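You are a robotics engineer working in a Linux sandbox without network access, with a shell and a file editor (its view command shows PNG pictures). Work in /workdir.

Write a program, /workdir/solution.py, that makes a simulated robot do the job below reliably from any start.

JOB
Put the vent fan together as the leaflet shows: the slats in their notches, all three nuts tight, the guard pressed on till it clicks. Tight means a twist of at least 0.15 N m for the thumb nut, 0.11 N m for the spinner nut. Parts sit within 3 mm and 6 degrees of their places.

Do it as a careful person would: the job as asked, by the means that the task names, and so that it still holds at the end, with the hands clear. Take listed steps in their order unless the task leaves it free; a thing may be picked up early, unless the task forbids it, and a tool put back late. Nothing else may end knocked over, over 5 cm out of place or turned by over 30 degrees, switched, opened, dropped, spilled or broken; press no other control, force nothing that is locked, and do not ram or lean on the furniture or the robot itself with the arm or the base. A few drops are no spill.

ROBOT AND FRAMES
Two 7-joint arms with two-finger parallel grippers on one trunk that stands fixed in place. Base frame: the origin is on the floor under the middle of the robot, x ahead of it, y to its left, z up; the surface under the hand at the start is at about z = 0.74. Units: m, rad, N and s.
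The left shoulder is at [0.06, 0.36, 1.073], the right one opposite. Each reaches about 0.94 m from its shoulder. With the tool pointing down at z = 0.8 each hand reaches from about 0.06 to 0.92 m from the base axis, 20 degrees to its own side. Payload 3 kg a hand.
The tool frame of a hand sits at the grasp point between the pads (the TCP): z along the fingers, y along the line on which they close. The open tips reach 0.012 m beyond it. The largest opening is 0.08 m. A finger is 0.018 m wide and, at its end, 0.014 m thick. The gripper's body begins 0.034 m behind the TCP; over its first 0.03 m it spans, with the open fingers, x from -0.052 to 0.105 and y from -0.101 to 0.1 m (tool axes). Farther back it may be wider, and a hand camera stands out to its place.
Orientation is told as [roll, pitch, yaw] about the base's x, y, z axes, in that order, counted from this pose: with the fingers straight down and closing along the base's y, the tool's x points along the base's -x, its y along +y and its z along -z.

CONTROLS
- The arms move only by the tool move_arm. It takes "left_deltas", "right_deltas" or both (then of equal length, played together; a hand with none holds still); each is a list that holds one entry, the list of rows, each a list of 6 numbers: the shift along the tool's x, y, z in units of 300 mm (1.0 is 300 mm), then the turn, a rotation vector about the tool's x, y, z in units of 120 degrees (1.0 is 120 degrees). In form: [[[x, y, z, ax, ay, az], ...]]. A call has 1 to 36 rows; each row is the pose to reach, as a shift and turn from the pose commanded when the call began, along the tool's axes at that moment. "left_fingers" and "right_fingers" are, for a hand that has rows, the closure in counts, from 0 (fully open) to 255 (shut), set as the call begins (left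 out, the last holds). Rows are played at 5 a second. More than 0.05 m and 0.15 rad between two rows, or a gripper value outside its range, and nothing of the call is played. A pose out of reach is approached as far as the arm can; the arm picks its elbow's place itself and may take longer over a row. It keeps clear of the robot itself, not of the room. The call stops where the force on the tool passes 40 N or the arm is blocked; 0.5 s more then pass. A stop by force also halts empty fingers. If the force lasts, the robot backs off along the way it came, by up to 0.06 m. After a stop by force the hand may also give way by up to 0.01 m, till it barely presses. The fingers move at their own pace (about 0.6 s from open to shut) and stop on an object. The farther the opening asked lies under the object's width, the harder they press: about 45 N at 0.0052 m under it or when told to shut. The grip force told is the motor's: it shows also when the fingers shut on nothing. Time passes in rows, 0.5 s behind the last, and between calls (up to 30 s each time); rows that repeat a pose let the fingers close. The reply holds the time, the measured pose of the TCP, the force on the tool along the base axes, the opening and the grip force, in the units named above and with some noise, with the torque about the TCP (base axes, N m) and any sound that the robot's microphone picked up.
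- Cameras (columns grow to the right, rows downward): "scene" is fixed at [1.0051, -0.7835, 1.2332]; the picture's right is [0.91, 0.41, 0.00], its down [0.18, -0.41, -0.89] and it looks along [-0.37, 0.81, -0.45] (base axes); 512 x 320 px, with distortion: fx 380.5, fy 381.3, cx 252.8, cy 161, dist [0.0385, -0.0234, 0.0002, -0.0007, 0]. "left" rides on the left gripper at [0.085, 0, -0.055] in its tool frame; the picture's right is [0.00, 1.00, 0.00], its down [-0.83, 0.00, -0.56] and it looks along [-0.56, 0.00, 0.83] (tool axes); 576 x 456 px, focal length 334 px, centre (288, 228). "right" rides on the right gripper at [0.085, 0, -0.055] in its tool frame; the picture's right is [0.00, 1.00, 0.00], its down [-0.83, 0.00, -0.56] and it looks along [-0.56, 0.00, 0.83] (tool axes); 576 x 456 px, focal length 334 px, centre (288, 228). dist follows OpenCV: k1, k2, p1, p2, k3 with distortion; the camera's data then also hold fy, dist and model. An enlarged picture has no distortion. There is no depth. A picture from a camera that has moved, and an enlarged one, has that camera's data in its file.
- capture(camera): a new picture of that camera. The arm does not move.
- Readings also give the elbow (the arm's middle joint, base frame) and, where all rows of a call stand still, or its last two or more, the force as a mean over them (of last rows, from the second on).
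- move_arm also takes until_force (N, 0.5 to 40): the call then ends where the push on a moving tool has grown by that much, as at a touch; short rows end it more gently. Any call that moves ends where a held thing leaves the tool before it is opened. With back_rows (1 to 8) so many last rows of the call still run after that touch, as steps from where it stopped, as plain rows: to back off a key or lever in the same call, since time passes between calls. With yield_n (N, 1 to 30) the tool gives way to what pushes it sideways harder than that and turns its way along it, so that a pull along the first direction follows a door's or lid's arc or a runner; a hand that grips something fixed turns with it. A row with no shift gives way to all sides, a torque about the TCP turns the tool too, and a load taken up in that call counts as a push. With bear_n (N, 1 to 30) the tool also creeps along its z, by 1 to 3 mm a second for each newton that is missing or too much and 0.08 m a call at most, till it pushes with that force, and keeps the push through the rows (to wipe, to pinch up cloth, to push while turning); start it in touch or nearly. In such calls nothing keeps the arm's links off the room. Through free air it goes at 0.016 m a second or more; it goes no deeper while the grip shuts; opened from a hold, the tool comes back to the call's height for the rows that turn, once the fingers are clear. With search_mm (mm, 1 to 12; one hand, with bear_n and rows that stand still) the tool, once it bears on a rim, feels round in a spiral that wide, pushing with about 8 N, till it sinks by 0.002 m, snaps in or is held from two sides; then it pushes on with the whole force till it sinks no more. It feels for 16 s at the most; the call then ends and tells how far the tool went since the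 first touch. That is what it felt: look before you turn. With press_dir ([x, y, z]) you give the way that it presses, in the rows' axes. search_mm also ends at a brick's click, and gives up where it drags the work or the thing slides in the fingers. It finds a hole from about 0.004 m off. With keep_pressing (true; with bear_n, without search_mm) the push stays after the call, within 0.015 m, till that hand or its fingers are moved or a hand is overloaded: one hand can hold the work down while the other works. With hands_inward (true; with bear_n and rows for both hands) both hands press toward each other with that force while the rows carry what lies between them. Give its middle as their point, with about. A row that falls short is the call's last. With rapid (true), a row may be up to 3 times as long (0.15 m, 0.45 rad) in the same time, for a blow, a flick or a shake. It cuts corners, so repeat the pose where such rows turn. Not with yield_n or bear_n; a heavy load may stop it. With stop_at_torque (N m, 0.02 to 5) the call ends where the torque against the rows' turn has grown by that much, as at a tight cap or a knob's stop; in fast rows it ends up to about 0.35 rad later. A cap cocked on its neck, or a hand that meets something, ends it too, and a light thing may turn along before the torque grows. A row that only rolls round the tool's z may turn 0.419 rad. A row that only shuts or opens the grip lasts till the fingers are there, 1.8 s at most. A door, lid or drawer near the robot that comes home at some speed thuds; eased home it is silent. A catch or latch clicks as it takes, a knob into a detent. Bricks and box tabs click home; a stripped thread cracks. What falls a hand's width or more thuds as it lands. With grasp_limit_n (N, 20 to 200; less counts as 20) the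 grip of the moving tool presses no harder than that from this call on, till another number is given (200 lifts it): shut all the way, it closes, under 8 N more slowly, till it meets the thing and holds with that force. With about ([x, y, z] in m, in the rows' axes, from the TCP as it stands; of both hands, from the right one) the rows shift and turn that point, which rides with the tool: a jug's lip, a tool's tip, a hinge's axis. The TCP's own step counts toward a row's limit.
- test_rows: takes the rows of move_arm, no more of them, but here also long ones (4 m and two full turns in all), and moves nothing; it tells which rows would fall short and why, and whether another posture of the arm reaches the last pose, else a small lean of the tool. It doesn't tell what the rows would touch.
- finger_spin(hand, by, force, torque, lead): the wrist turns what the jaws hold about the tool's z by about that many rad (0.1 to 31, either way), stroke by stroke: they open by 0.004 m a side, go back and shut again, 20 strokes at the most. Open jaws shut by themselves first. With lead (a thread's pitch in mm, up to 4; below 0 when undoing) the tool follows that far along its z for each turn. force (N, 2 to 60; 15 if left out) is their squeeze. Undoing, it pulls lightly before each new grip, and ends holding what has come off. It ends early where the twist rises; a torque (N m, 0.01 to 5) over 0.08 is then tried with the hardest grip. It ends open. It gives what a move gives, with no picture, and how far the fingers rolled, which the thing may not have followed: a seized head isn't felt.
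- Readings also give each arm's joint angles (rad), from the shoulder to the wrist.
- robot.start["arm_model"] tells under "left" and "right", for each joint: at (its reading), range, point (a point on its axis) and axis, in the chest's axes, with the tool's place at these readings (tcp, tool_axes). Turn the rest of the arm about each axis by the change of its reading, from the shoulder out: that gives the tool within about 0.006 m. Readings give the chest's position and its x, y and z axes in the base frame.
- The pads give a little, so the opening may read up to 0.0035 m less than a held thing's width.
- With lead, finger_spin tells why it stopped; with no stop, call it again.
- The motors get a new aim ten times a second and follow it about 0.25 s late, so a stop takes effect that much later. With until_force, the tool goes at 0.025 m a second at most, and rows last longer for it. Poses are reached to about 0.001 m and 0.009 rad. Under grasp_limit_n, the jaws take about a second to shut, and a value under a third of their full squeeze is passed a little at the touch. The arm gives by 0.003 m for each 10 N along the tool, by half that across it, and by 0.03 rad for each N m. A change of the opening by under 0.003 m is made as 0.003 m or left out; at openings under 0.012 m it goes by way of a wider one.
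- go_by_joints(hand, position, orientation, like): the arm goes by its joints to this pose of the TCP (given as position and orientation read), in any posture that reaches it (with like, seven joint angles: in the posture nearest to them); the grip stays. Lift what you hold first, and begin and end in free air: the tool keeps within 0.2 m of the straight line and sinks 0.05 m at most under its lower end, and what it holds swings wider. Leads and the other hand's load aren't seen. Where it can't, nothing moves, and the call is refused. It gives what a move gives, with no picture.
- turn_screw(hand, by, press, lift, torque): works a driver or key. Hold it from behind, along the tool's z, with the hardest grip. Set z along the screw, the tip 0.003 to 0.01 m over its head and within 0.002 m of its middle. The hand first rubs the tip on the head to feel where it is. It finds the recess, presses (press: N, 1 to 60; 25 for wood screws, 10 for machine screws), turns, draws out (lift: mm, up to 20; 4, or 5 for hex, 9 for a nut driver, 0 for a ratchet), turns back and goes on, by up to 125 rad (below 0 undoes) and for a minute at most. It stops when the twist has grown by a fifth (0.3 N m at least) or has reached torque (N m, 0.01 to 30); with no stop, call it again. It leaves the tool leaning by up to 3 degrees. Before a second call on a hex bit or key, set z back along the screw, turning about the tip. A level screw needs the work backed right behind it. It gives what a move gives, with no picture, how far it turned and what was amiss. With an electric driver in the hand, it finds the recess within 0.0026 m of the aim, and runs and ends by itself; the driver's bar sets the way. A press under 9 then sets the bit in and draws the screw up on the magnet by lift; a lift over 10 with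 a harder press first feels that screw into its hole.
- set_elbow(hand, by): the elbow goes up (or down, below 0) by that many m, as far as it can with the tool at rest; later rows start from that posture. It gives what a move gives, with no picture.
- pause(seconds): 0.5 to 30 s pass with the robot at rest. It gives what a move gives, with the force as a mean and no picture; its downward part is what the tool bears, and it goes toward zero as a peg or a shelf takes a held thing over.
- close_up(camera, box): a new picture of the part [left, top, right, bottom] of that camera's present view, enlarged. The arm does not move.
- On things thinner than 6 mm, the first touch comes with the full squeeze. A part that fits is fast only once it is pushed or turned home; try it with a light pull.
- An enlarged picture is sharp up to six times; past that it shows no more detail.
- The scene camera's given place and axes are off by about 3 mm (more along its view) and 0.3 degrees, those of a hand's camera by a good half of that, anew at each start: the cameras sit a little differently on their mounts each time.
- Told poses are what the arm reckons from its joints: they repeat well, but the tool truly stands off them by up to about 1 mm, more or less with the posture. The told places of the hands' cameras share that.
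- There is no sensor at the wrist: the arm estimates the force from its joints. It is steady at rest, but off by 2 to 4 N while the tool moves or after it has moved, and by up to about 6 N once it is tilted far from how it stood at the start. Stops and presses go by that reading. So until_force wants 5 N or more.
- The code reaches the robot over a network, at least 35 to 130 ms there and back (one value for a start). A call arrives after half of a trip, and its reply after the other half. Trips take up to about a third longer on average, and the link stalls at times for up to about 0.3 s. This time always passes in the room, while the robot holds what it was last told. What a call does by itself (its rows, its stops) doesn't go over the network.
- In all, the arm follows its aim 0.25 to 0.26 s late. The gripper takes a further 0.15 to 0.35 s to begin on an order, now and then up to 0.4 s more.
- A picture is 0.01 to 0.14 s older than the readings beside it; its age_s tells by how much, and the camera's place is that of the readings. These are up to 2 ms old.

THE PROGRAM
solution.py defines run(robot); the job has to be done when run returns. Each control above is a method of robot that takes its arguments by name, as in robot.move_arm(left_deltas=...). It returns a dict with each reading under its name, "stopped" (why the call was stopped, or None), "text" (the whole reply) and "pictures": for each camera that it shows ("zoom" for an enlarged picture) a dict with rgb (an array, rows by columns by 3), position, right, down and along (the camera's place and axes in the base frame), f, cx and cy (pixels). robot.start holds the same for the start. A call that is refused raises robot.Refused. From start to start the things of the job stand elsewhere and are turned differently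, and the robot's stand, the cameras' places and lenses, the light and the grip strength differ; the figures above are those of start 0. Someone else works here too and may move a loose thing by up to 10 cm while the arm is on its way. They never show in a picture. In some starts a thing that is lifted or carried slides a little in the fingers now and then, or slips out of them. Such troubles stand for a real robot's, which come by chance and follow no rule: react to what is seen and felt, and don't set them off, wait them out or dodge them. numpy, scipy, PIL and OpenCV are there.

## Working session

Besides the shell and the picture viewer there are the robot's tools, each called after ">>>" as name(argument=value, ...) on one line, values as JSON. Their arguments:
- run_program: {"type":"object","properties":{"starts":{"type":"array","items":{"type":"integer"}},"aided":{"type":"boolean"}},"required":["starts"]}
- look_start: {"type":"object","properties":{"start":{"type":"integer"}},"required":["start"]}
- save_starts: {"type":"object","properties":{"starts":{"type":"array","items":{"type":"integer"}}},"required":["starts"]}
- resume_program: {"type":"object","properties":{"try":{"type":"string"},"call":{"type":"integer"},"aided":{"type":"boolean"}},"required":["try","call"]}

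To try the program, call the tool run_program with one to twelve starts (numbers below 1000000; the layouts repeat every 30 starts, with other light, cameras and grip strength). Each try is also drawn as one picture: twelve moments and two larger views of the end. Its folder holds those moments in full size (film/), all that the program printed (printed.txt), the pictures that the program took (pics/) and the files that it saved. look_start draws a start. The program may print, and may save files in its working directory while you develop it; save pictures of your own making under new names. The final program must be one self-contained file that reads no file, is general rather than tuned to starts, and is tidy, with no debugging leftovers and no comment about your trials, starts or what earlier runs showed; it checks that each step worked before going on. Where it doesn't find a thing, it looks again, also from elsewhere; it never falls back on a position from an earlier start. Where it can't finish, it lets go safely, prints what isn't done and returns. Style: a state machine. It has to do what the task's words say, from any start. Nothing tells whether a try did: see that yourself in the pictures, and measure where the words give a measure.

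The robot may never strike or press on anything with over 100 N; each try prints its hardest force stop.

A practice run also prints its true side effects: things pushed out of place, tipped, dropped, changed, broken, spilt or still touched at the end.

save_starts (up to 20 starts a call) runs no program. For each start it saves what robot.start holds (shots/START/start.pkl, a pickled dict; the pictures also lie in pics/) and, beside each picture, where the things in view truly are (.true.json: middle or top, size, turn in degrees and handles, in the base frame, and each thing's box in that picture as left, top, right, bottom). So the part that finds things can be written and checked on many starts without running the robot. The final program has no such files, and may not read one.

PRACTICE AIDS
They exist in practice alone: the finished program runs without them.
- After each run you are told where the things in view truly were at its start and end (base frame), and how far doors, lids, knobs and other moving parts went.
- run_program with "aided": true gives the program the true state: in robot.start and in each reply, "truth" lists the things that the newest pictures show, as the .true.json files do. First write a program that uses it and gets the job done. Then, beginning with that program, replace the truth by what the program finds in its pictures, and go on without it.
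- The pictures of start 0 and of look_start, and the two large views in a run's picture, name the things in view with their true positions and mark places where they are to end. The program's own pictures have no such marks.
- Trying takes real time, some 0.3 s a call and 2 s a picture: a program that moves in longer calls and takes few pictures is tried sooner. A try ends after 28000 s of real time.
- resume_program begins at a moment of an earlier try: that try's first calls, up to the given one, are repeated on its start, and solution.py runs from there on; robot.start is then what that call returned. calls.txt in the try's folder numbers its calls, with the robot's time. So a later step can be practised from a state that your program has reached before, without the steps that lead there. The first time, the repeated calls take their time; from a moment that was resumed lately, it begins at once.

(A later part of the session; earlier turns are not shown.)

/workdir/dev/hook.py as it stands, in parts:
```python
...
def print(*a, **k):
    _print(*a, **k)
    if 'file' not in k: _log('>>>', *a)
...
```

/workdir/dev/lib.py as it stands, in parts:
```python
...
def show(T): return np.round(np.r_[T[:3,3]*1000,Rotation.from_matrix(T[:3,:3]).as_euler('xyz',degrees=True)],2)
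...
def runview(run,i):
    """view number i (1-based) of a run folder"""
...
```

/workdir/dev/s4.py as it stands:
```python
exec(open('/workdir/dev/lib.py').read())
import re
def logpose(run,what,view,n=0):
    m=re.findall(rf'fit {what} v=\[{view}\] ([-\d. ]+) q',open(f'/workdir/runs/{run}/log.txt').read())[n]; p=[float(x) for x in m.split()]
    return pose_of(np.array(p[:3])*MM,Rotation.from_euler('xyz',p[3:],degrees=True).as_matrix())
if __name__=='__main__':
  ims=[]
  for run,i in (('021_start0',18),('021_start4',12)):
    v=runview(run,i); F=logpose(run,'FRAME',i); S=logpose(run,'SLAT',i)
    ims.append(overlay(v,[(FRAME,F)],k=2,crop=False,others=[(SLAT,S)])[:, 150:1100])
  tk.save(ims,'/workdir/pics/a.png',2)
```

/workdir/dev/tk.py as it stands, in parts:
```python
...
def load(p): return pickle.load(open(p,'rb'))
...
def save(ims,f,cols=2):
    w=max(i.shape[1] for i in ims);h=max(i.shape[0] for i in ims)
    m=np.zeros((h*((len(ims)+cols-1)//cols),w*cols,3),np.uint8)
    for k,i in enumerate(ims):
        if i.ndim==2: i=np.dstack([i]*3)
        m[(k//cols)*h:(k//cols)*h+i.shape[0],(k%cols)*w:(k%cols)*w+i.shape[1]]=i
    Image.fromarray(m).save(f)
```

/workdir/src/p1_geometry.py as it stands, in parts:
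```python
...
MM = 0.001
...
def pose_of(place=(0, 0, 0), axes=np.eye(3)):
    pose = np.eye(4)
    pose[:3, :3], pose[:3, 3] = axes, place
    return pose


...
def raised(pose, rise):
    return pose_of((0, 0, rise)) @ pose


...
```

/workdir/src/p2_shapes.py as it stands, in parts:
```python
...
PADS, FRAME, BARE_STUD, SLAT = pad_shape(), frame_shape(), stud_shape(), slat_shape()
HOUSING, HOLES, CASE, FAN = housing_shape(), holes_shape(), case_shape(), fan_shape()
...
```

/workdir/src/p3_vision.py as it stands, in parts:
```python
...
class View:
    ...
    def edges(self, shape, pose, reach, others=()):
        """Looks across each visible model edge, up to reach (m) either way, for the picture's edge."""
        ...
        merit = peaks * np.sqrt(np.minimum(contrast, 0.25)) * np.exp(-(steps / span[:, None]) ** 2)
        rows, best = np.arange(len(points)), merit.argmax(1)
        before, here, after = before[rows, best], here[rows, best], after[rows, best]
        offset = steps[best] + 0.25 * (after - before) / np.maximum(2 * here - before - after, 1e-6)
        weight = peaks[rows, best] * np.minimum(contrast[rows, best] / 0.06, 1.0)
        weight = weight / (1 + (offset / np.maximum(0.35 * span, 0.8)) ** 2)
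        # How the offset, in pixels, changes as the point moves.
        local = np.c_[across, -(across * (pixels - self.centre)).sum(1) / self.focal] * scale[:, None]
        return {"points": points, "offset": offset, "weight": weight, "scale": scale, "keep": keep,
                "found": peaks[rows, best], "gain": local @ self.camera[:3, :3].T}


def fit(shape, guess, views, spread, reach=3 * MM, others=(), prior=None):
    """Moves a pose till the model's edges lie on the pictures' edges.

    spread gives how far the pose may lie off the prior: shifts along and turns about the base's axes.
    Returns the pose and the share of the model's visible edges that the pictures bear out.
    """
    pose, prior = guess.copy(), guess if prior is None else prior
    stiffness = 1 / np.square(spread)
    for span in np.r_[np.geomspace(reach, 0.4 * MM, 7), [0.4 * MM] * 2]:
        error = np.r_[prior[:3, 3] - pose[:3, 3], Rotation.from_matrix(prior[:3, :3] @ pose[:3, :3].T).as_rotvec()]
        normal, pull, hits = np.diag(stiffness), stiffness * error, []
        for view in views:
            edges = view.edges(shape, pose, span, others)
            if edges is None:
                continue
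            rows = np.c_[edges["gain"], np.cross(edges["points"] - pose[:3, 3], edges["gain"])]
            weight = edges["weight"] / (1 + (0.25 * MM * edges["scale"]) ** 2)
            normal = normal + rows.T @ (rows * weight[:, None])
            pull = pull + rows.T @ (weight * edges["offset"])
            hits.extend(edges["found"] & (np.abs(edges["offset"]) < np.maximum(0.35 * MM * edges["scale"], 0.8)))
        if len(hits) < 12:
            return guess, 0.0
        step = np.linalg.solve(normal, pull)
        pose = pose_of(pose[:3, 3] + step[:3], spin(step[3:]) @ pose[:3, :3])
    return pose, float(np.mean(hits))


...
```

```bash
cd /workdir && awk '/== housing/{c++} c>=1' runs/026_start6/log.txt | sed -E 's/ j=\[[^]]*\] w=[0-9]+//; s/Tz=[-0-9.]+//' | cut -c1-200 | head -100
```

```text
== housing
#110 move_a L t=157.8 n=16  p=[448.9, 420.0, 1030.0] o=[0.0, -0.1, -0.1] F=[0.1, 0.0, -0.6]  op=13.0 g=0.2 
#111 move_a R t=160.6 n=11  p=[499.9, -86.9, 979.9] o=[-0.1, 0.0, 0.0] F=[-0.6, -1.2, -0.4]  op=80.0 g=0.1 
#112 PIC 36 {'camera': 'right'}
   fit FRAME v=[36] 551.4 -87.4 739.4 -0.0 -0.0 -44.8 q=1.00 moved=[0.9 0.2 0.2]
#113 move_a R t=163.2 n=9  p=[532.9, -351.9, 1030.0] o=[0.1, 0.0, 0.0] F=[0.0, -1.2, -0.4]  op=80.0 g=0.0 
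#114 PIC 37 {'camera': 'right'}
   find HOUSING v=37 [536.1 -352.7 744.1 0.0 0.0 88.6 q=0.93]
   find HOUSING v=37
   fit HOLES v=[37] 536.1 -352.7 744.1 0.0 0.0 88.6 q=0.00 moved=[0. 0. 0.]
   fit HOLES v=[37] 536.0 -352.7 744.1 0.0 -0.0 178.6 q=1.00 moved=[-0.1 -0.   0. ]
#115 move_a R t=168.3 n=13 {'right_fingers': 96} p=[536.2, -352.2, 938.4] o=[-0.2, 0.0, 88.6] F=[1.0, -0.6, -0.8]  op=49.9 g=0.1 
#116 PIC 38 {'camera': 'right'}
   fit HOUSING v=[38] 536.4 -352.2 744.2 0.0 -0.0 178.6 q=0.82 moved=[0.2 0.5 0.2]
#117 move_a R t=169.8 n=4  p=[536.5, -352.4, 838.1] o=[-0.1, 0.0, 88.5] F=[-0.3, -0.3, -0.4]  op=49.9 g=0.0 
#118 PIC 39 {'camera': 'right'}
   fit HOUSING v=[39] 536.1 -352.2 744.5 0.0 -0.0 178.6 q=0.92 moved=[-0.3  0.   0.3]
   fit HOUSING v=[38, 39] 536.2 -352.2 744.5 0.0 -0.0 178.6 q=0.85 moved=[-0.2 -0.   0.3]
#119 move_a R t=171.1 n=2  p=[536.5, -352.5, 838.3] o=[-0.1, 0.0, 88.5] F=[-0.3, -0.3, -0.5]  op=49.9 g=0.0 
#120 move_a R t=174.5 n=14 {'until_force': 7} p=[535.9, -351.5, 785.6] o=[-0.1, 0.0, 88.5] F=[-0.1, -0.2, -0.3]  op=49.9 g=0.2 
#121 move_a R t=175.7 n=1 {'right_fingers': 255} p=[536.0, -351.5, 785.6] o=[-0.1, 0.0, 88.5] F=[-0.2, 0.3, -0.4]  op=41.6 g=31.0 
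#122 PIC 40 {'camera': 'right'}
   fit HOUSING v=[40] 536.1 -351.5 744.5 0.0 -0.0 178.6 q=0.79 moved=[-0.   0.7  0. ]
#123 move_a R t=178.6 n=11  p=[550.9, -87.1, 816.6] o=[0.0, -0.1, 45.1] F=[-0.8, 0.2, -3.3]  op=41.3 g=31.3 
      TRUTH louvre frame [0.551, -0.086, 0.755] 45.0 0 [0.74, 0.77]
      TRUTH louvre slat [0.56, -0.096, 0.751] 45.0 0 [0.746, 0.755]
      TRUTH louvre slat [0.52, -0.056, 0.751] 45.0 0 [0.746, 0.755]
      TRUTH motor housing [0.551, -0.087, 0.804] 46.0 1 [0.768, 0.841]
#124 PIC 41 {'camera': 'right'}
   fit HOUSING v=[41] 551.0 -87.6 775.3 0.1 0.1 135.8 q=0.55 moved=[ 0.  -0.6 -0.2]
#125 move_a R t=179.9 n=3  p=[550.9, -87.2, 812.9] o=[-0.1, -0.1, 45.2] F=[-1.1, -0.1, -3.4]  op=41.3 g=31.1 
      TRUTH motor housing [0.551, -0.087, 0.801] 46.0 1 [0.764, 0.838]
#126 move_a R t=181.5 n=5 {'until_force': 7} p=[551.0, -87.1, 804.0] o=[0.0, 0.0, 45.2] F=[0.0, 0.3, -3.4]  op=41.3 g=31.1 ["stopped in row 5 (right hand): the force on the tool changed by as much as 
      TRUTH motor housing [0.551, -0.087, 0.792] 46.0 0 [0.756, 0.828]
#127 move_a R t=182.7 n=3  p=[552.4, -87.1, 813.0] o=[0.0, -0.1, 45.1] F=[-0.8, 0.5, -4.1]  op=41.3 g=31.5 
      TRUTH louvre frame [0.551, -0.087, 0.755] 46.0 0 [0.74, 0.77]
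      TRUTH louvre slat [0.561, -0.097, 0.751] 46.0 0 [0.746, 0.755]
      TRUTH louvre slat [0.541, -0.076, 0.751] 46.0 0 [0.746, 0.755]
      TRUTH louvre slat [0.52, -0.057, 0.751] 46.0 0 [0.746, 0.755]
      TRUTH motor housing [0.552, -0.087, 0.801] 46.0 0 [0.765, 0.837]
#128 move_a R t=184.2 n=5 {'until_force': 7} p=[552.5, -86.6, 803.9] o=[0.0, 0.0, 45.2] F=[0.3, -0.5, -3.3]  op=41.3 g=31.2 ["stopped in row 4 (right hand): the force on the tool changed by as much as
      TRUTH louvre slat [0.561, -0.096, 0.751] 46.0 0 [0.746, 0.755]
      TRUTH motor housing [0.552, -0.087, 0.792] 46.0 0 [0.756, 0.828]
#129 move_a R t=185.4 n=3  p=[551.0, -87.8, 813.8] o=[-0.1, -0.1, 45.2] F=[0.3, -0.7, -4.8]  op=41.3 g=31.2 
      TRUTH motor housing [0.551, -0.088, 0.802] 46.0 0 [0.766, 0.838]
#130 move_a R t=186.8 n=5 {'until_force': 7} p=[550.3, -88.1, 803.8] o=[0.0, 0.0, 45.2] F=[-0.1, -1.2, -3.3]  op=41.3 g=30.9 ["stopped in row 4 (right hand): the force on the tool changed by as much a
      TRUTH louvre slat [0.56, -0.097, 0.751] 46.0 0 [0.746, 0.755]
      TRUTH louvre slat [0.541, -0.077, 0.751] 46.0 0 [0.746, 0.755]
      TRUTH motor housing [0.55, -0.088, 0.792] 46.0 0 [0.756, 0.828]
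#131 move_a R t=188.0 n=3  p=[550.1, -86.5, 812.8] o=[-0.1, -0.1, 45.2] F=[-0.6, -1.3, -4.7]  op=41.3 g=30.5 
      TRUTH louvre frame [0.55, -0.087, 0.755] 46.0 0 [0.74, 0.77]
      TRUTH motor housing [0.55, -0.087, 0.801] 46.0 0 [0.765, 0.837]
#132 move_a R t=189.6 n=5 {'until_force': 7} p=[550.1, -86.6, 803.6] o=[0.0, 0.0, 45.2] F=[0.0, -0.7, -3.7]  op=41.3 g=31.5 ["stopped in row 5 (right hand): the force on the tool changed by as much as
      TRUTH motor housing [0.55, -0.087, 0.792] 46.0 0 [0.756, 0.828]
#133 move_a R t=190.8 n=3  p=[552.3, -88.3, 813.7] o=[0.0, -0.1, 45.2] F=[-1.1, -0.4, -5.3]  op=41.3 g=31.0 
      TRUTH louvre frame [0.551, -0.088, 0.755] 46.0 0 [0.74, 0.77]
      TRUTH louvre slat [0.58, -0.117, 0.751] 46.0 0 [0.746, 0.755]
      TRUTH louvre slat [0.52, -0.058, 0.751] 46.0 0 [0.746, 0.755]
      TRUTH motor housing [0.552, -0.088, 0.802] 46.0 0 [0.766, 0.838]
#134 move_a R t=192.3 n=5 {'until_force': 7} p=[552.1, -88.3, 803.4] o=[0.0, 0.0, 45.1] F=[-1.3, -0.2, -2.4]  op=41.3 g=31.4 ["stopped in row 4 (right hand): the force on the tool changed by as much a
      TRUTH motor housing [0.552, -0.088, 0.792] 46.0 0 [0.756, 0.828]
#135 move_a R t=193.5 n=3  p=[553.1, -86.1, 813.0] o=[-0.1, 0.0, 45.2] F=[-1.0, -1.4, -3.3]  op=41.3 g=31.4 
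      TRUTH louvre frame [0.552, -0.087, 0.755] 46.0 0 [0.74, 0.77]
      TRUTH louvre slat [0.581, -0.116, 0.751] 46.0 0 [0.746, 0.755]
      TRUTH louvre slat [0.542, -0.076, 0.751] 46.0 0 [0.746, 0.755]
      TRUTH louvre slat [0.521, -0.057, 0.751] 46.0 0 [0.746, 0.755]
      TRUTH motor housing [0.553, -0.086, 0.802] 46.0 0 [0.765, 0.838]
#136 move_a R t=195.0 n=5 {'until_force': 7} p=[553.0, -86.2, 803.2] o=[0.0, 0.0, 45.2] F=[-1.3, -0.7, -2.3]  op=41.3 g=31.4 ["stopped in row 5 (right hand): the force on the tool changed by as much a
      TRUTH louvre slat [0.562, -0.096, 0.751] 46.0 0 [0.746, 0.755]
      TRUTH motor housing [0.553, -0.086, 0.792] 46.0 0 [0.756, 0.828]
#137 move_a R t=196.2 n=3  p=[549.7, -88.7, 813.6] o=[-0.1, -0.1, 45.2] F=[0.2, -0.4, -3.8]  op=41.3 g=30.6 
      TRUTH louvre frame [0.55, -0.088, 0.755] 46.0 0 [0.74, 0.77]
      TRUTH louvre slat [0.56, -0.098, 0.751] 46.0 0 [0.746, 0.755]
      TRUTH louvre slat [0.541, -0.078, 0.751] 46.0 0 [0.746, 0.755]
      TRUTH louvre slat [0.519, -0.058, 0.751] 46.0 0 [0.746, 0.755]
      TRUTH motor housing [0.549, -0.089, 0.802] 46.0 0 [0.766, 0.838]
#138 move_a R t=197.8 n=5 {'until_force': 7} p=[549.9, -89.3, 803.5] o=[0.0, 0.0, 45.2] F=[-0.3, -0.5, -3.1]  op=41.3 g=30.5 ["stopped in row 5 (right hand): the force on the tool changed by as much a
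      TRUTH louvre frame [0.55, -0.089, 0.755] 46.0 0 [0.74, 0.77]
      TRUTH louvre slat [0.58, -0.118, 0.751] 46.0 0 [0.746, 0.755]
      TRUTH louvre slat [0.54, -0.078, 0.751] 46.0 0 [0.746, 0.755]
      TRUTH motor housing [0.55, -0.089, 0.792] 46.0 0 [0.756, 0.828]
>>> housing: the housing doesn't go into its place
== recover
#139 move_a R t=200.6 n=11  p=[535.2, -353.1, 805.2] o=[-0.1, 0.3, 88.3] F=[-0.7, -0.7, -4.2]  op=41.3 g=30.9 
      TRUTH louvre frame [0.549, -0.089, 0.755] 46.0 0 [0.74, 0.77]
      TRUTH louvre slat [0.579, -0.118, 0.751] 46.0 0 [0.746, 0.755]
      TRUTH louvre slat [0.559, -0.099, 0.751] 46.0 0 [0.746, 0.755]
      TRUTH louvre slat [0.539, -0.079, 0.751] 46.0 0 [0.746, 0.755]
      TRUTH louvre slat [0.518, -0.059, 0.751] 46.0 0 [0.746, 0.755]
      TRUTH motor housing [0.535, -0.353, 0.794] 89.0 0 [0.758, 0.83]
#140 move_a R t=202.5 n=7 {'until_force': 7} p=[535.8, -352.7, 791.4] o=[-0.1, 0.2, 88.2] F=[-0.4, -1.4, -3.3]  op=41.3 g=30.7 ["stopped in row 7 (right hand): the force on the tool changed by as much
      TRUTH motor housing [0.536, -0.353, 0.78] 89.0 0 [0.744, 0.816]
#141 move_a R t=203.3 n=1  p=[535.8, -352.7, 791.4] o=[-0.1, 0.2, 88.2] F=[-0.4, -1.3, -3.1]  op=41.3 g=31.4 
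#142 move_a R t=204.5 n=1 {'right_fingers': 96} p=[534.6, -352.9, 791.4] o=[-0.1, 0.2, 88.2] F=[0.0, -1.3, -0.8]  op=50.2 g=0.1 
      TRUTH motor housing [0.535, -0.353, 0.78] 89.0 0 [0.744, 0.816]
#143 move_a R t=206.3 n=6  p=[534.9, -352.6, 890.0] o=[-0.1, 0.2, 88.2] F=[0.1, -0.3, -0.5]  op=50.2 g=0.0 
== retrieve
#144 move_a R t=209.5 n=13  p=[485.4, -392.0, 979.6] o=[-0.3, 0.1, 0.1] F=[0.1, 0.1, -0.8]  op=50.2 g=0.2 
#145 PIC 42 {'camera': 'right'}
#146 move_a R t=211.0 n=4  p=[485.4, -312.2, 979.7] o=[0.0, 0.1, 0.0] F=[0.1, -1.2, 0.1]  op=50.2 g=0.1 
```

```bash
cd /workdir && grep -l "held thing left" runs/*/log.txt runs/*/printed.txt 2>/dev/null; for f in $(grep -l "held thing left" runs/*/log.txt); do echo "--- $f"; grep -B7 -A3 "held thing left" $f | sed -E 's/ j=\[[^]]*\] w=[0-9]+//; s/Tz=[-0-9.]+//' | cut -c1-220 | head -30; done 2>/dev/null | head -70
```

```text
runs/020_start2/log.txt
runs/021_start3/log.txt
runs/026_start2/log.txt
runs/020_start2/printed.txt
runs/021_start3/printed.txt
runs/026_start2/printed.txt
--- runs/020_start2/log.txt
      TRUTH louvre slat [0.566, -0.021, 0.799] 45.0 0 [0.794, 0.804]
#36 move_a L t=51.5 n=2  p=[559.5, -12.6, 781.8] o=[0.1, -0.3, -134.9] F=[-1.9, 0.5, -0.7]  ey=0.30 op=6.7 g=31.8 
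      TRUTH louvre slat [0.566, -0.019, 0.769] 45.0 0 [0.764, 0.773]
#37 PIC 12 {'camera': 'left'}
   fit SLAT v=[12] 560.4 -12.1 764.9 0.0 -0.1 -135.1 q=0.91 moved=[0.7 0.3 0. ]
   fit SLAT v=[12] 560.9 -11.1 766.7 -1.7 0.6 -134.9 q=0.94 moved=[1.1 1.3 1.8]
>>> slats: the slat has slid in the fingers
#38 move_a L t=55.2 n=21  p=[640.8, 152.3, 811.9] o=[0.1, 0.0, -26.6] F=[-0.6, -1.0, -3.4]  ey=0.32 op=0.0 g=23.6 ['stopped in row 17 (left hand): the held thing left the tool; the commanded pose is now the measured one'
      TRUTH louvre slat [0.634, 0.14, 0.756] 147.0 16 [0.74, 0.772]
Traceback (most recent call last):
  File "solution.py", line 1119, in run
--
    self.go(*corners, target, opening=opening)
    ~~~~~~~^^^^^^^^^^^^^^^^^^^^^^^^^^^^^^^^^^^
  File "solution.py", line 629, in go
    self.follow([pose for start, end in zip(ends, targets) for pose in self.line(start, end, stride)], opening)
    ~~~~~~~~~~~^^^^^^^^^^^^^^^^^^^^^^^^^^^^^^^^^^^^^^^^^^^^^^^^^^^^^^^^^^^^^^^^^^^^^^^^^^^^^^^^^^^^^^^^^^^^^^^^
  File "solution.py", line 622, in follow
    raise Setback(f"the {self.side} arm was stopped: {reply['stopped']}")
<run_path>.Setback: the left arm was stopped: stopped in row 17 (left hand): the held thing left the tool; the commanded pose is now the measured one

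--- runs/021_start3/log.txt
#55 move_a L t=77.9 n=2  p=[665.3, 255.7, 775.3] o=[-0.4, 0.2, -1.6] F=[-0.4, -1.2, -1.7]  ey=0.34 op=19.9 g=0.0 
#56 move_a L t=79.0 n=2  p=[665.4, 256.5, 775.1] o=[0.3, 0.2, -1.5] F=[0.3, -1.1, -1.5]  ey=0.34 op=19.9 g=0.0 
#57 move_a L t=80.4 n=4 {'until_force': 7} p=[665.8, 256.0, 760.4] o=[0.0, -0.1, -2.1] F=[-0.8, 0.0, -0.9]  ey=0.34 op=19.9 g=0.0 
#58 move_a L t=81.6 n=1 {'left_fingers': 255} p=[665.7, 256.0, 760.4] o=[0.0, -0.1, -2.1] F=[-0.7, -0.1, -0.7]  ey=0.34 op=7.0 g=30.3 
      TRUTH louvre slat [0.666, 0.265, 0.749] 178.0 0 [0.744, 0.754]
#59 PIC 17 {'camera': 'left'}
   fit SLAT v=[17] 665.2 256.2 744.0 0.0 0.0 -2.0 q=0.79 moved=[-0.2  0.2  0. ]
#60 move_a L t=83.3 n=21  p=[647.4, 220.4, 810.9] o=[-0.1, 0.0, -22.4] F=[0.0, 0.7, -1.7]  ey=0.34 op=0.0 g=23.7 ['stopped in row 5 (left hand): the held thing left the tool; the commanded pose is now the measured one']
      TRUTH louvre slat [0.656, 0.245, 0.749] 166.0 0 [0.744, 0.753]
>>> slats: the left arm was stopped: stopped in row 5 (left hand): the held thing left the tool; the commanded pose is now the measured one
#61 move_a L t=84.3 n=2  p=[647.4, 220.6, 811.8] o=[-0.2, 0.0, -22.3] F=[-0.1, 0.2, -1.0]  ey=0.34 op=0.0 g=23.7 
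#62 move_a L t=85.6 n=1 {'left_fingers': 191} p=[647.4, 220.6, 811.8] o=[-0.1, 0.0, -22.3] F=[-0.1, 0.0, -1.3]  ey=0.34 op=20.1 g=0.2 
#63 move_a L t=87.2 n=5  p=[647.2, 220.3, 890.3] o=[-0.2, 0.0, -22.3] F=[0.0, 0.9, -1.4]  ey=0.34 op=20.1 g=0.0 
--- runs/026_start2/log.txt
#115 PIC 38 {'camera': 'left'}
   fit SLAT v=[38] 542.5 7.3 751.3 -3.3 0.4 -135.6 q=0.89 moved=[-0.6  0.5  3.1]
   fit SLAT v=[37, 38] 542.0 6.6 751.0 -2.5 1.0 -135.6 q=0.88 moved=[-1.1 -0.1  2.8]
#116 move_a L t=158.5 n=2  p=[542.8, 5.7, 782.1] o=[2.6, -0.9, 44.4] F=[1.2, -0.3, -1.8]  op=19.7 g=0.1 
#117 move_a L t=159.9 n=4 {'until_force': 7} p=[542.2, 5.9, 767.2] o=[2.5, -1.0, 44.4] F=[-0.4, 1.6, -0.4]  op=19.7 g=0.0 
#118 move_a L t=161.0 n=1 {'left_fingers': 255} p=[542.2, 5.8, 767.3] o=[2.5, -1.0, 44.4] F=[-0.3, 1.5, -0.4]  op=6.7 g=32.4 
      TRUTH louvre slat [0.548, -0.001, 0.751] 44.0 1 [0.746, 0.756]
#119 move_a L t=161.9 n=21  p=[541.7, 5.5, 797.9] o=[2.5, -1.0, 44.4] F=[0.2, 0.0, -2.5]  op=0.0 g=25.1 ['stopped in row 2 (left hand): the held thing left the tool; the commanded pose is now the measured one']
      TRUTH louvre slat [0.547, -0.001, 0.751] 45.0 0 [0.746, 0.755]
      TRUTH louvre slat [0.493, 0.024, 0.756] 44.0 13 [0.739, 0.773]
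>>> retrieve: the left arm was stopped: stopped in row 2 (left hand): the held thing left the tool; the commanded pose is now the measured one
== recover
#120 move_a L t=163.0 n=1 {'left_fingers': 223} p=[541.9, 5.8, 798.0] o=[2.5, -1.0, 44.4] F=[0.9, -0.2, -2.6]  op=10.1 g=0.0 
#121 move_a L t=164.8 n=6  p=[541.3, 5.6, 890.0] o=[2.5, -1.0, 44.4] F=[-0.7, 0.1, -3.5]  op=10.1 g=0.0 
```

```bash
cd /workdir && for s in 0 1 4 5 6; do echo "--- $s"; grep -E "^>>>|twist" runs/026_start$s/log.txt | awk '/twist/{printf "%s:%s ",$2,$3; next}{print}' | sed -E 's/(60:-?0\.0[0-9] )+/60:free.. /g'; echo; done; for s in 0 1 4 5 6; do grep -oE "move_a [LR] .* j=\[[^]]*\]" runs/026_start$s/log.txt | sed -E 's/move_a ([LR]) .* j=\[([^]]*)\]/\1 \2/' | tr -d , | awk -v s=$s '{for(i=2;i<=4;i++){k=$1 i; if(!(k in mn)||$i<mn[k])mn[k]=$i; if(!(k in mx)||$i>mx[k])mx[k]=$i}} END{printf "%s ",s; for(k in mn)printf "%s[%.2f %.2f] ",k,mn[k],mx[k]; print ""}'; done; python -c "
import pickle;s=pickle.load(open('shots/0/start.pkl','rb'));print([j['range'] for j in s['arm_model']['right']['joints']] if 'joints' in s['arm_model']['right'] else s['arm_model']['right'])"
```

```text
--- 0
60:free.. 60:0.10 60:free.. 60:-0.10 60:free.. 60:-0.14 60:free.. 60:-0.23 60:free.. 8:-0.02 8:-0.03 8:-0.02 8:-0.02 8:-0.02 8:0.02 8:0.01 8:0.25 8:0.17 8:0.38 8:0.32 60:free.. 60:-0.10 60:free.. 60:0.10 60:free.. 8:-0.02 8:-0.02 8:-0.01 8:-0.02 8:-0.08 8:0.03 8:0.22 8:0.38 
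--- 1
60:free.. 60:-0.14 60:free.. 60:-0.12 60:free.. 60:-0.14 60:free.. 8:-0.02 8:-0.01 8:-0.03 8:-0.02 8:-0.03 8:-0.01 8:0.07 8:0.05 8:0.22 8:0.26 60:free.. 60:-0.12 60:free.. 60:-0.11 60:free.. 8:-0.03 8:-0.03 8:-0.02 8:0.00 8:-0.02 8:0.08 8:0.14 8:0.22 8:0.27 
--- 4
60:0.10 60:free.. 60:0.16 60:free.. 60:-0.11 60:free.. 8:-0.03 8:0.00 8:-0.03 8:-0.04 8:-0.02 8:0.02 8:0.01 8:0.17 8:0.15 8:0.23 8:0.33 60:0.15 60:free.. 8:-0.01 8:-0.02 8:0.09 8:-0.01 8:-0.05 8:0.07 8:0.18 8:0.12 8:0.28 8:0.30 
--- 5
60:free.. 8:0.01 8:-0.05 8:-0.02 8:-0.01 8:-0.02 8:-0.07 8:0.10 8:0.05 8:0.19 8:0.26 60:free.. 60:-0.12 60:free.. 60:-0.15 60:free.. 60:-0.12 60:free.. 60:0.13 60:free.. 8:0.02 8:0.01 8:-0.03 8:-0.02 8:-0.04 8:0.06 8:-0.01 8:0.16 8:0.17 8:0.12 8:0.17 8:0.09 8:0.05 8:0.17 60:0.15 8:0.33 8:0.36 
--- 6
>>> housing: the housing doesn't go into its place
60:free.. 8:0.01 8:-0.01 8:0.00 8:-0.04 8:0.00 8:0.04 8:0.02 8:0.20 8:0.36 60:free.. 8:-0.03 8:-0.02 8:-0.02 8:0.01 8:0.02 8:-0.01 8:0.00 8:0.12 8:0.20 8:0.23 
0 R2[0.13 1.41] R3[-0.54 0.87] R4[-1.06 0.12] L2[-0.21 0.28] L3[-0.36 1.15] L4[0.01 0.63] 
1 R2[0.09 1.03] R3[-0.35 0.96] R4[-0.87 0.22] L2[-0.20 0.30] L3[-0.36 1.18] L4[0.04 0.61] 
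4 R2[0.03 2.36] R3[-1.11 0.72] R4[-2.15 0.24] L2[-0.01 0.49] L3[-0.44 1.11] L4[-0.16 0.64] 
5 R2[0.08 1.23] R3[-0.45 0.84] R4[-0.96 0.25] L2[-0.45 0.11] L3[-0.36 0.98] L4[0.04 0.74] 
6 R2[-0.02 2.52] R3[-0.98 0.70] R4[-2.29 0.30] L2[-0.02 0.47] L3[-0.43 1.09] L4[-0.16 0.58] 
{'at': [0.42429, 0.04992, 0.08168, 2.20156, -0.00489, 0.88959, 0.50946], 'range': [[-2.86234, 2.86234], [-1.72788, 1.72788], [-2.86234, 2.86234], [0.10472, 3.03687], [-2.86234, 2.86234], [-0.57596, 3.12414], [-3.64774, 2.07694]], 'point': [[0.06, -0.36, 0.0], [0.06, -0.36, 0.0], [0.0744, -0.3535, 0.3156], [0.1465, -0.3136, 0.3115], [0.4526, -0.1431, 0.134], [0.4526, -0.1431, 0.134], [0.5295, -0.1002, 0.027]], 'axis': [[0.0, 0.0, 1.0], [-0.4117, 0.9113, 0.0], [0.0455, 0.0206, 0.9988], [-0.4846, 0.8747, 0.0041], [0.6786, 0.3789, -0.6293], [-0.4873, 0.8732, 0.0003], [0.0005, 0.0006, -1.0]], 'slides': [False, False, False, False, False, False, False], 'tcp': [0.5295, -0.1001, -0.073], 'tool_axes': [[-1.0, 0.0005, -0.0005], [0.0005, 1.0, 0.0006], [0.0005, 0.0006, -1.0]]}
```

```bash
cd /workdir && grep -E "move_a R|^==" runs/026_start4/log.txt | sed -E 's/.*(#[0-9]+) move_a R .* p=(\[[^]]*\]) o=\[[^,]*, [^,]*, ([^]]*)\].* j=(\[[^]]*\]).*/\1 \2 \3 \4/' | awk '/^==/{print; next} {split($0,a,"["); split(a[3],j,","); if (j[1]-l>0.08 || l-j[1]>0.08) {print; l=j[1]}}' | head -60
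```

```text
== survey
#2 [542.7, -221.6, 1039.7] -0.2 [0.202, -0.099, 0.075]
== slats
#9 [445.0, -420.5, 1030.1] -0.1 [0.028, -0.44, -0.18]
== slide_frame
== slats
== slats
== slats
== slats
== slats
== housing
#111 [500.4, -85.9, 979.8] -0.1 [0.316, 0.033, 0.241]
#113 [529.2, -374.0, 1030.2] -0.2 [0.047, -0.183, -0.075]
#123 [550.3, -87.9, 816.2] 45.3 [0.71, 0.469, -0.192]
== thumb_nut
#129 [499.6, -88.3, 979.9] -0.1 [0.84, 0.03, -0.286]
#131 [528.6, -373.6, 1030.2] 0.0 [0.583, -0.222, -0.597]
#133 [664.8, -378.7, 882.8] 90.0 [0.405, 0.468, -0.454]
#138 [665.6, -378.9, 764.7] 90.0 [0.319, 0.716, -0.34]
#141 [550.1, -182.7, 800.0] 60.0 [0.866, 0.485, -0.466]
#143 [550.6, -182.1, 799.9] 119.7 [0.644, 0.443, -0.264]
== block
#150 [550.6, -183.6, 786.4] 60.2 [0.838, 0.517, -0.435]
#152 [550.7, -182.7, 785.9] 120.4 [0.618, 0.478, -0.236]
#154 [550.4, -183.6, 786.0] 59.9 [0.84, 0.518, -0.433]
#156 [550.1, -182.6, 786.3] 120.6 [0.627, 0.478, -0.243]
#158 [550.5, -183.7, 786.2] 59.8 [0.841, 0.518, -0.436]
#160 [550.3, -183.7, 785.4] 120.3 [0.62, 0.478, -0.237]
#162 [550.1, -183.6, 785.4] 59.8 [0.84, 0.518, -0.433]
#164 [550.0, -183.0, 785.6] 120.5 [0.623, 0.478, -0.239]
#166 [550.2, -183.1, 785.7] 59.8 [0.841, 0.52, -0.435]
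#168 [550.5, -183.3, 785.3] 120.3 [0.618, 0.478, -0.236]
#170 [550.0, -183.5, 785.3] 59.9 [0.845, 0.52, -0.436]
#172 [549.5, -182.9, 785.0] 120.5 [0.623, 0.48, -0.239]
#174 [550.3, -183.4, 785.1] 60.0 [0.845, 0.522, -0.438]
#176 [550.4, -183.5, 784.8] 120.6 [0.625, 0.48, -0.241]
#178 [550.6, -183.8, 784.9] 59.6 [0.843, 0.522, -0.436]
#180 [550.5, -183.3, 784.7] 120.3 [0.621, 0.482, -0.239]
#182 [550.2, -183.7, 784.6] 59.7 [0.846, 0.524, -0.438]
#184 [550.4, -183.8, 784.9] 120.3 [0.625, 0.482, -0.243]
#186 [550.5, -183.2, 784.5] 59.5 [0.845, 0.524, -0.436]
#188 [550.0, -182.7, 784.4] 120.5 [0.625, 0.482, -0.241]
#190 [550.2, -183.6, 784.4] 59.5 [0.845, 0.524, -0.438]
#192 [551.2, -182.8, 784.4] 120.3 [0.625, 0.483, -0.243]
#194 [550.4, -183.7, 784.0] 59.9 [0.843, 0.525, -0.436]
#196 [550.7, -182.8, 784.1] 120.5 [0.625, 0.483, -0.241]
#198 [550.7, -184.0, 784.1] 59.7 [0.843, 0.525, -0.438]
#200 [550.2, -183.1, 784.1] 120.3 [0.628, 0.483, -0.243]
#202 [550.4, -183.5, 783.8] 59.6 [0.85, 0.527, -0.442]
#204 [550.5, -183.7, 783.8] 120.4 [0.627, 0.483, -0.243]
#206 [550.4, -183.7, 783.9] 59.7 [0.85, 0.527, -0.442]
#208 [550.6, -182.4, 783.8] 120.4 [0.628, 0.485, -0.243]
#210 [550.6, -183.5, 783.6] 59.7 [0.85, 0.527, -0.442]
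#212 [551.0, -183.0, 783.6] 120.1 [0.625, 0.485, -0.241]
#214 [550.4, -183.4, 783.5] 59.6 [0.852, 0.529, -0.443]
#216 [550.6, -182.7, 783.4] 120.4 [0.628, 0.487, -0.244]
#218 [550.6, -183.6, 783.4] 59.8 [0.852, 0.529, -0.443]
#220 [550.2, -183.1, 783.5] 120.3 [0.63, 0.485, -0.244]
#222 [550.4, -183.6, 783.4] 60.2 [0.853, 0.529, -0.443]
#224 [551.0, -182.9, 783.3] 120.2 [0.635, 0.487, -0.248]
```

```bash
cd /workdir && cat > dev/s7.py <<'EOF'
exec(open('/workdir/dev/s4.py').read().split("if __name__")[0])
v=runview('026_start6',41); T=logpose('026_start6','HOUSING',41)
for dz in (0,-4,-8):
    for dx in (0,):
        P,q=fit(HOUSING,raised(T,dz*MM),[v],(1*MM,1*MM,2*MM,.02,.02,.02),2.5*MM); print(dz,show(P),round(q,2))
v0=runview('026_start6',40)
tk.save([v0.rgb,v.rgb,runview('026_start2',35).rgb,runview('026_start2',42).rgb],'/workdir/pics/a.png',2)
EOF
python dev/s7.py
```

```text
0 [551.14 -87.76 775.     0.27   0.43 135.83] 0.57
-4 [550.99 -87.01 769.04  -0.18   0.18 135.82] 0.95
-8 [550.99 -87.01 769.06  -0.24   0.18 135.83] 0.95
```

View /workdir/pics/a.png

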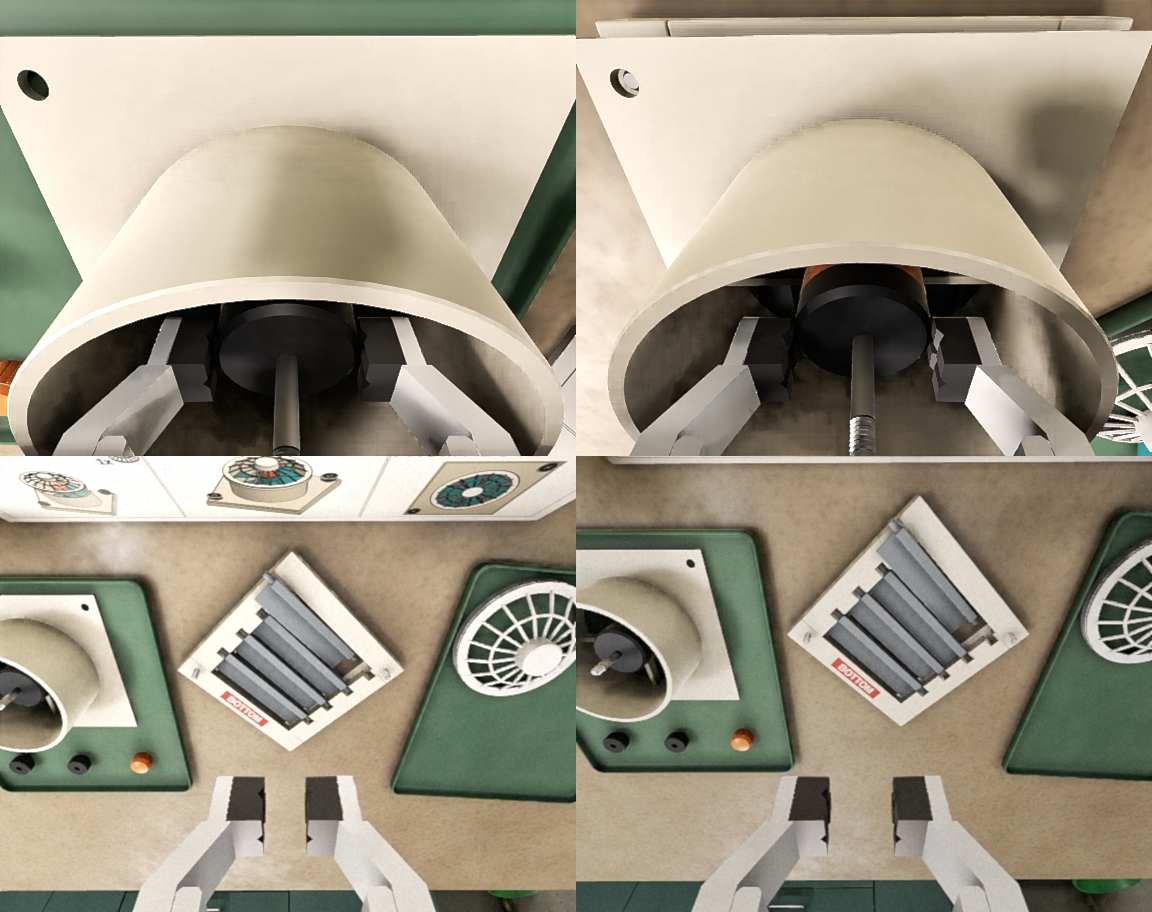

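```bash
cd /workdir && grep -E "move_a R|^==" runs/026_start4/log.txt | grep -vE " n=[1-3] " | sed -E 's/.*(#[0-9]+) move_a R .* p=(\[[^]]*\]) o=\[[^,]*, [^,]*, ([^]]*)\].* j=(\[[^]]*\]).*/\1 \2 \3 \4/' | tail -n +22 | head -50; sed -n 1,40p <(grep -E "move_a R" runs/026_start4/log.txt | tail -3 | cut -c1-200)
```

```text
#133 [664.8, -378.7, 882.8] 90.0 [0.405, 0.468, -0.454]
#135 [665.1, -377.9, 782.7] 90.0 [0.34, 0.675, -0.363]
#138 [665.6, -378.9, 764.7] 90.0 [0.319, 0.716, -0.34]
#141 [550.1, -182.7, 800.0] 60.0 [0.866, 0.485, -0.466]
#143 [550.6, -182.1, 799.9] 119.7 [0.644, 0.443, -0.264]
== block
#336 [550.2, -183.2, 889.0] 119.9 [0.703, 0.223, -0.351]
#338 [499.1, -88.2, 978.8] 0.2 [0.932, 0.028, -0.377]
== thumb_nut
== slide_case
#342 [546.1, -90.6, 900.4] 142.8 [0.766, 0.278, -0.26]
#343 [552.6, -91.7, 855.9] 163.7 [0.677, 0.379, -0.175]
#346 [552.6, -90.7, 797.4] 163.7 [0.672, 0.515, -0.159]
#348 [549.0, -86.1, 797.4] 69.1 [1.016, 0.572, -0.469]
#349 [548.5, -86.5, 797.5] -15.0 [1.265, 0.681, -0.721]
== thumb_nut
#351 [498.0, -86.8, 979.4] 0.1 [1.78, 0.075, -1.229]
#353 [528.7, -374.0, 1029.8] 0.2 [1.244, -0.531, -1.194]
#355 [666.9, -448.7, 882.6] 90.1 [1.962, -0.944, -1.948]
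#357 [666.8, -447.5, 782.5] 90.0 [2.063, -1.084, -2.115]
#360 [667.1, -447.4, 763.7] 90.0 [2.082, -1.114, -2.145]
#363 [549.3, -179.5, 799.9] 60.1 [2.354, -0.911, -2.051]
#365 [548.5, -179.7, 799.7] 119.9 [2.295, -1.014, -1.981]
== block
#554 [547.9, -180.9, 889.4] 119.7 [2.149, -0.965, -1.735]
#556 [497.7, -86.7, 978.8] -0.1 [2.22, -0.487, -1.604]
== wheel
#558 [445.1, -419.9, 1029.1] -0.1 [1.068, -0.993, -1.091]
#554 move_a R t=712.2 n=7  p=[547.9, -180.9, 889.4] o=[0.0, 0.1, 119.7] F=[0.2, -1.2, -0.3] Tz=-0.03 j=[2.149, -0.965, -1.735] w=958 op=31.7 g=0.1 
#556 move_a R t=719.8 n=18  p=[497.7, -86.7, 978.8] o=[0.0, 0.1, -0.1] F=[0.2, -1.4, -0.6] Tz=-0.2 j=[2.22, -0.487, -1.604] w=962 op=31.7 g=0.0 
#558 move_a R t=722.9 n=11  p=[445.1, -419.9, 1029.1] o=[0.1, 0.1, -0.1] F=[0.6, -0.1, 0.8] Tz=0.0 j=[1.068, -0.993, -1.091] w=964 op=31.7 g=0.0 
```

```bash
cd /workdir && cat > solution.py <<'EOF'
import numpy as np
def run(robot):
    def show(t,r): print(t, r['time_s'], r['right_joint angles'], r['right_elbow'], r['right_position'], r['right_orientation'], r.get('stopped'), [l for l in r['text'].split('\n') if not l.startswith(('left_','right_','chest','time_s'))][:2])
    r=robot.start; show('start',r)
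    show('elbow',robot.set_elbow(hand='right',by=0.2))
    show('elbow',robot.set_elbow(hand='right',by=0.2))
    show('joints',robot.go_by_joints(hand='right',position=r['right_position'],orientation=r['right_orientation'],like=[0.4,0.05,0,2.2,0,0.9,0.5]))
EOF
grep -nE "^ *(351|353|556)\b" runs/026_start4/calls.txt | cut -c1-150
```

```text
351:351 467.4 s move_arm
353:353 470.1 s move_arm
556:556 719.8 s move_arm
```

>>> resume_program(try="026_start4", call=351, aided=true)

```text
start 4: the program ran to its end; ended at 472 s after 3 calls; force stops 0; side effects: none; picture: runs/027_start4/film.png
truly, at the start (base frame, m): louvre frame middle [0.592, -0.058, 0.755], turned 102.0 degrees; louvre slat middle [0.662, 0.115, 0.749], turned 178.0 degrees; louvre slat middle [0.664, 0.17, 0.749], turned 178.0 degrees; louvre slat middle [0.666, 0.225, 0.749], turned 178.0 degrees; louvre slat middle [0.668, 0.28, 0.749], turned 178.0 degrees; motor housing middle [0.532, -0.378, 0.78], turned 92.0 degrees; fan wheel middle [0.519, 0.271, 0.755], turned 88.0 degrees; thumb nut middle [0.668, -0.447, 0.752], turned 92.0 degrees; thumb nut middle [0.665, -0.378, 0.752], turned 92.0 degrees; spinner nut middle [0.662, -0.303, 0.753], turned 92.0 degrees; finger guard middle [0.515, 0.143, 0.765], turned 88.0 degrees; fan housing tray middle [0.58, -0.376, 0.747], turned 92.0 degrees; fan leaflet middle [0.318, -0.09, 0.873], turned 91.0 degrees; slat tray middle [0.597, 0.2, 0.747], turned 88.0 degrees
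truly, at the end (base frame, m): louvre frame middle [0.548, -0.086, 0.755], turned -135.0 degrees; louvre slat middle [0.519, -0.057, 0.751], turned -135.0 degrees; louvre slat middle [0.539, -0.076, 0.751], turned -135.0 degrees; louvre slat middle [0.559, -0.096, 0.751], turned -135.0 degrees; louvre slat middle [0.579, -0.116, 0.751], turned -135.0 degrees; motor housing middle [0.548, -0.085, 0.792], turned -135.0 degrees; fan wheel middle [0.519, 0.271, 0.755], turned 88.0 degrees; thumb nut middle [0.668, -0.447, 0.752], turned 92.0 degrees; thumb nut middle [0.547, 0.007, 0.768], turned -79.0 degrees; spinner nut middle [0.662, -0.303, 0.753], turned 92.0 degrees; finger guard middle [0.515, 0.143, 0.765], turned 88.0 degrees; fan leaflet middle [0.318, -0.09, 0.873], turned 91.0 degrees; fan housing tray middle [0.58, -0.376, 0.747], turned 92.0 degrees; slat tray middle [0.597, 0.2, 0.747], turned 88.0 degrees
start 467.4 [1.78, 0.075, -1.229, 2.292, 0.096, 0.827, 0.487] [0.125, -0.2932, 1.3861] [0.4981, -0.0867, 0.9794] [-0.002, 0.0, 0.002] None ["right joints allow a turn about the tool's z of: [2.094, -4.014]"]
elbow 468.2 [1.78, 0.077, -1.227, 2.292, 0.096, 0.827, 0.485] [0.125, -0.2932, 1.3861] [0.4983, -0.0867, 0.9794] [0.0, 0.0, 0.002] None ['right hand out of reach, approached as far as the arm can: row 1']
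elbow 469.1 [1.78, 0.077, -1.227, 2.292, 0.096, 0.827, 0.485] [0.125, -0.2932, 1.3861] [0.4983, -0.0867, 0.9794] [0.0, 0.0, 0.002] None ['right hand out of reach, approached as far as the arm can: row 1']
joints 472.0 [0.714, 0.024, -0.155, 2.292, 0.002, 0.827, 0.557] [0.136, -0.311, 1.3871] [0.498, -0.087, 0.9797] [-0.003, 0.0, 0.0] None []
```

```bash
cd /workdir && python - <<'EOF'
import re
p='src/p3_vision.py'; s=open(p).read()
s=s.replace('''        return {"points": points, "offset": offset, "weight": weight, "scale": scale, "keep": keep,
                "found": peaks[rows, best], "gain": local @ self.camera[:3, :3].T}''','''        return {"points": points, "tangents": tangents[keep], "offset": offset, "weight": weight, "scale": scale,
                "found": peaks[rows, best], "gain": local @ self.camera[:3, :3].T}''')
s=s.replace('''    Returns the pose and the share of the model's visible edges that the pictures bear out.
''','''    Returns the pose and its support: the share of the model's visible edges that the pictures bear out,
    among those along its x or those along its y, whichever is less.
''')
s=s.replace('''normal, pull, hits = np.diag(stiffness), stiffness * error, []''','''normal, pull, hits, ways = np.diag(stiffness), stiffness * error, [], []''')
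s=s.replace('''0.8)))
        if len(hits) < 12:''','''0.8)))
            ways.extend(edges["tangents"][:, :2] ** 2 + 0.02)
        if len(hits) < 12:''')
s=s.replace("return pose, float(np.mean(hits))","return pose, float(min(np.dot(hits, ways) / np.sum(ways, axis=0)))")
open(p,'w').write(s)
EOF
cat > dev/s8.py <<'EOF'
exec(open('/workdir/dev/s4.py').read().split("if __name__")[0])
import collections
from multiprocessing import Pool
def job(run):
    out=[]; cache={}
    txt=open(f'/workdir/runs/{run}/log.txt').read().split('>>> slats')[0]
    for what,vs,ps,q in re.findall(r'fit (SLAT) v=\[(\d+)\] ([-\d. ]+) q=([\d.]+)',txt):
        p=[float(x) for x in ps.split()]; T=pose_of(np.array(p[:3])*MM,Rotation.from_euler('xyz',p[3:],degrees=True).as_matrix())
        i=int(vs); v=cache.get(i) or cache.setdefault(i,runview(run,i))
        _,q2=fit(globals()[what],T,[v],[1e-6]*6,0.4*MM)
        hz=v.hand[2,3]-T[2,3]; kind='far' if hz>0.2 else 'mid' if hz>0.1 else 'near' if hz>0.024 else 'held'
        out.append((kind,float(q),round(q2,2),run,i))
    return out
rows=sum(Pool(6).map(job,[f'026_start{s}' for s in (0,1,2,4,5,6)]),[])
for k in ('far','mid','near','held'):
    print(k,' '.join(f'{a:.2f}>{b:.2f}' for kk,a,b,_,_ in sorted(rows,key=lambda r:r[2]) if kk==k and (k!='far' or 0.55<a and b<0.85)))
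EOF
python dev/s8.py
```

```text
far 0.59>0.40 0.58>0.52 0.56>0.54 0.59>0.54 0.58>0.54 0.60>0.57 0.58>0.58 0.63>0.60 0.94>0.76 0.92>0.76 0.96>0.81 0.95>0.83
mid 0.72>0.18 0.97>0.89 0.95>0.95 0.97>0.95 1.00>0.96 0.98>0.96 0.96>0.97 0.98>0.98 0.99>0.98 1.00>0.99 1.00>1.00 0.99>1.00 1.00>1.00 1.00>1.00 1.00>1.00 1.00>1.00 0.97>1.00 1.00>1.00 1.00>1.00 1.00>1.00 1.00>1.00 1.00>1.00 1.00>1.00 1.00>1.00
near 0.71>0.23 0.90>0.62 0.93>0.65 0.85>0.66 0.82>0.70 0.89>0.70 0.92>0.71 0.95>0.72 0.95>0.75 0.81>0.77 0.96>0.78 0.81>0.79 0.81>0.79 0.85>0.81 0.85>0.83 0.79>0.84 0.95>0.85 0.86>0.86 0.87>0.88 0.88>0.88 0.86>0.89 0.94>0.90 0.92>0.92 0.90>0.92
held 0.72>0.37 0.84>0.55 0.83>0.60 0.69>0.61 0.86>0.63 0.73>0.64 0.93>0.70 0.88>0.70 0.85>0.70 0.92>0.70 0.88>0.70 0.89>0.70 0.90>0.70 0.81>0.72 0.81>0.72 0.86>0.74 0.89>0.75 0.85>0.75 0.91>0.75 0.94>0.78 0.84>0.79 0.81>0.79 0.90>0.79 0.92>0.80 0.90>0.80 0.84>0.80 0.82>0.80 0.87>0.80 0.84>0.80 0.95>0.80 0.94>0.80 0.88>0.82 0.86>0.83 0.93>0.83 0.83>0.84 0.84>0.85 0.95>0.85 0.90>0.87 0.95>0.87 0.90>0.87 0.82>0.88 0.97>0.88 0.90>0.89 0.93>0.90 0.90>0.90 0.89>0.91 0.98>0.97 0.99>1.00
```

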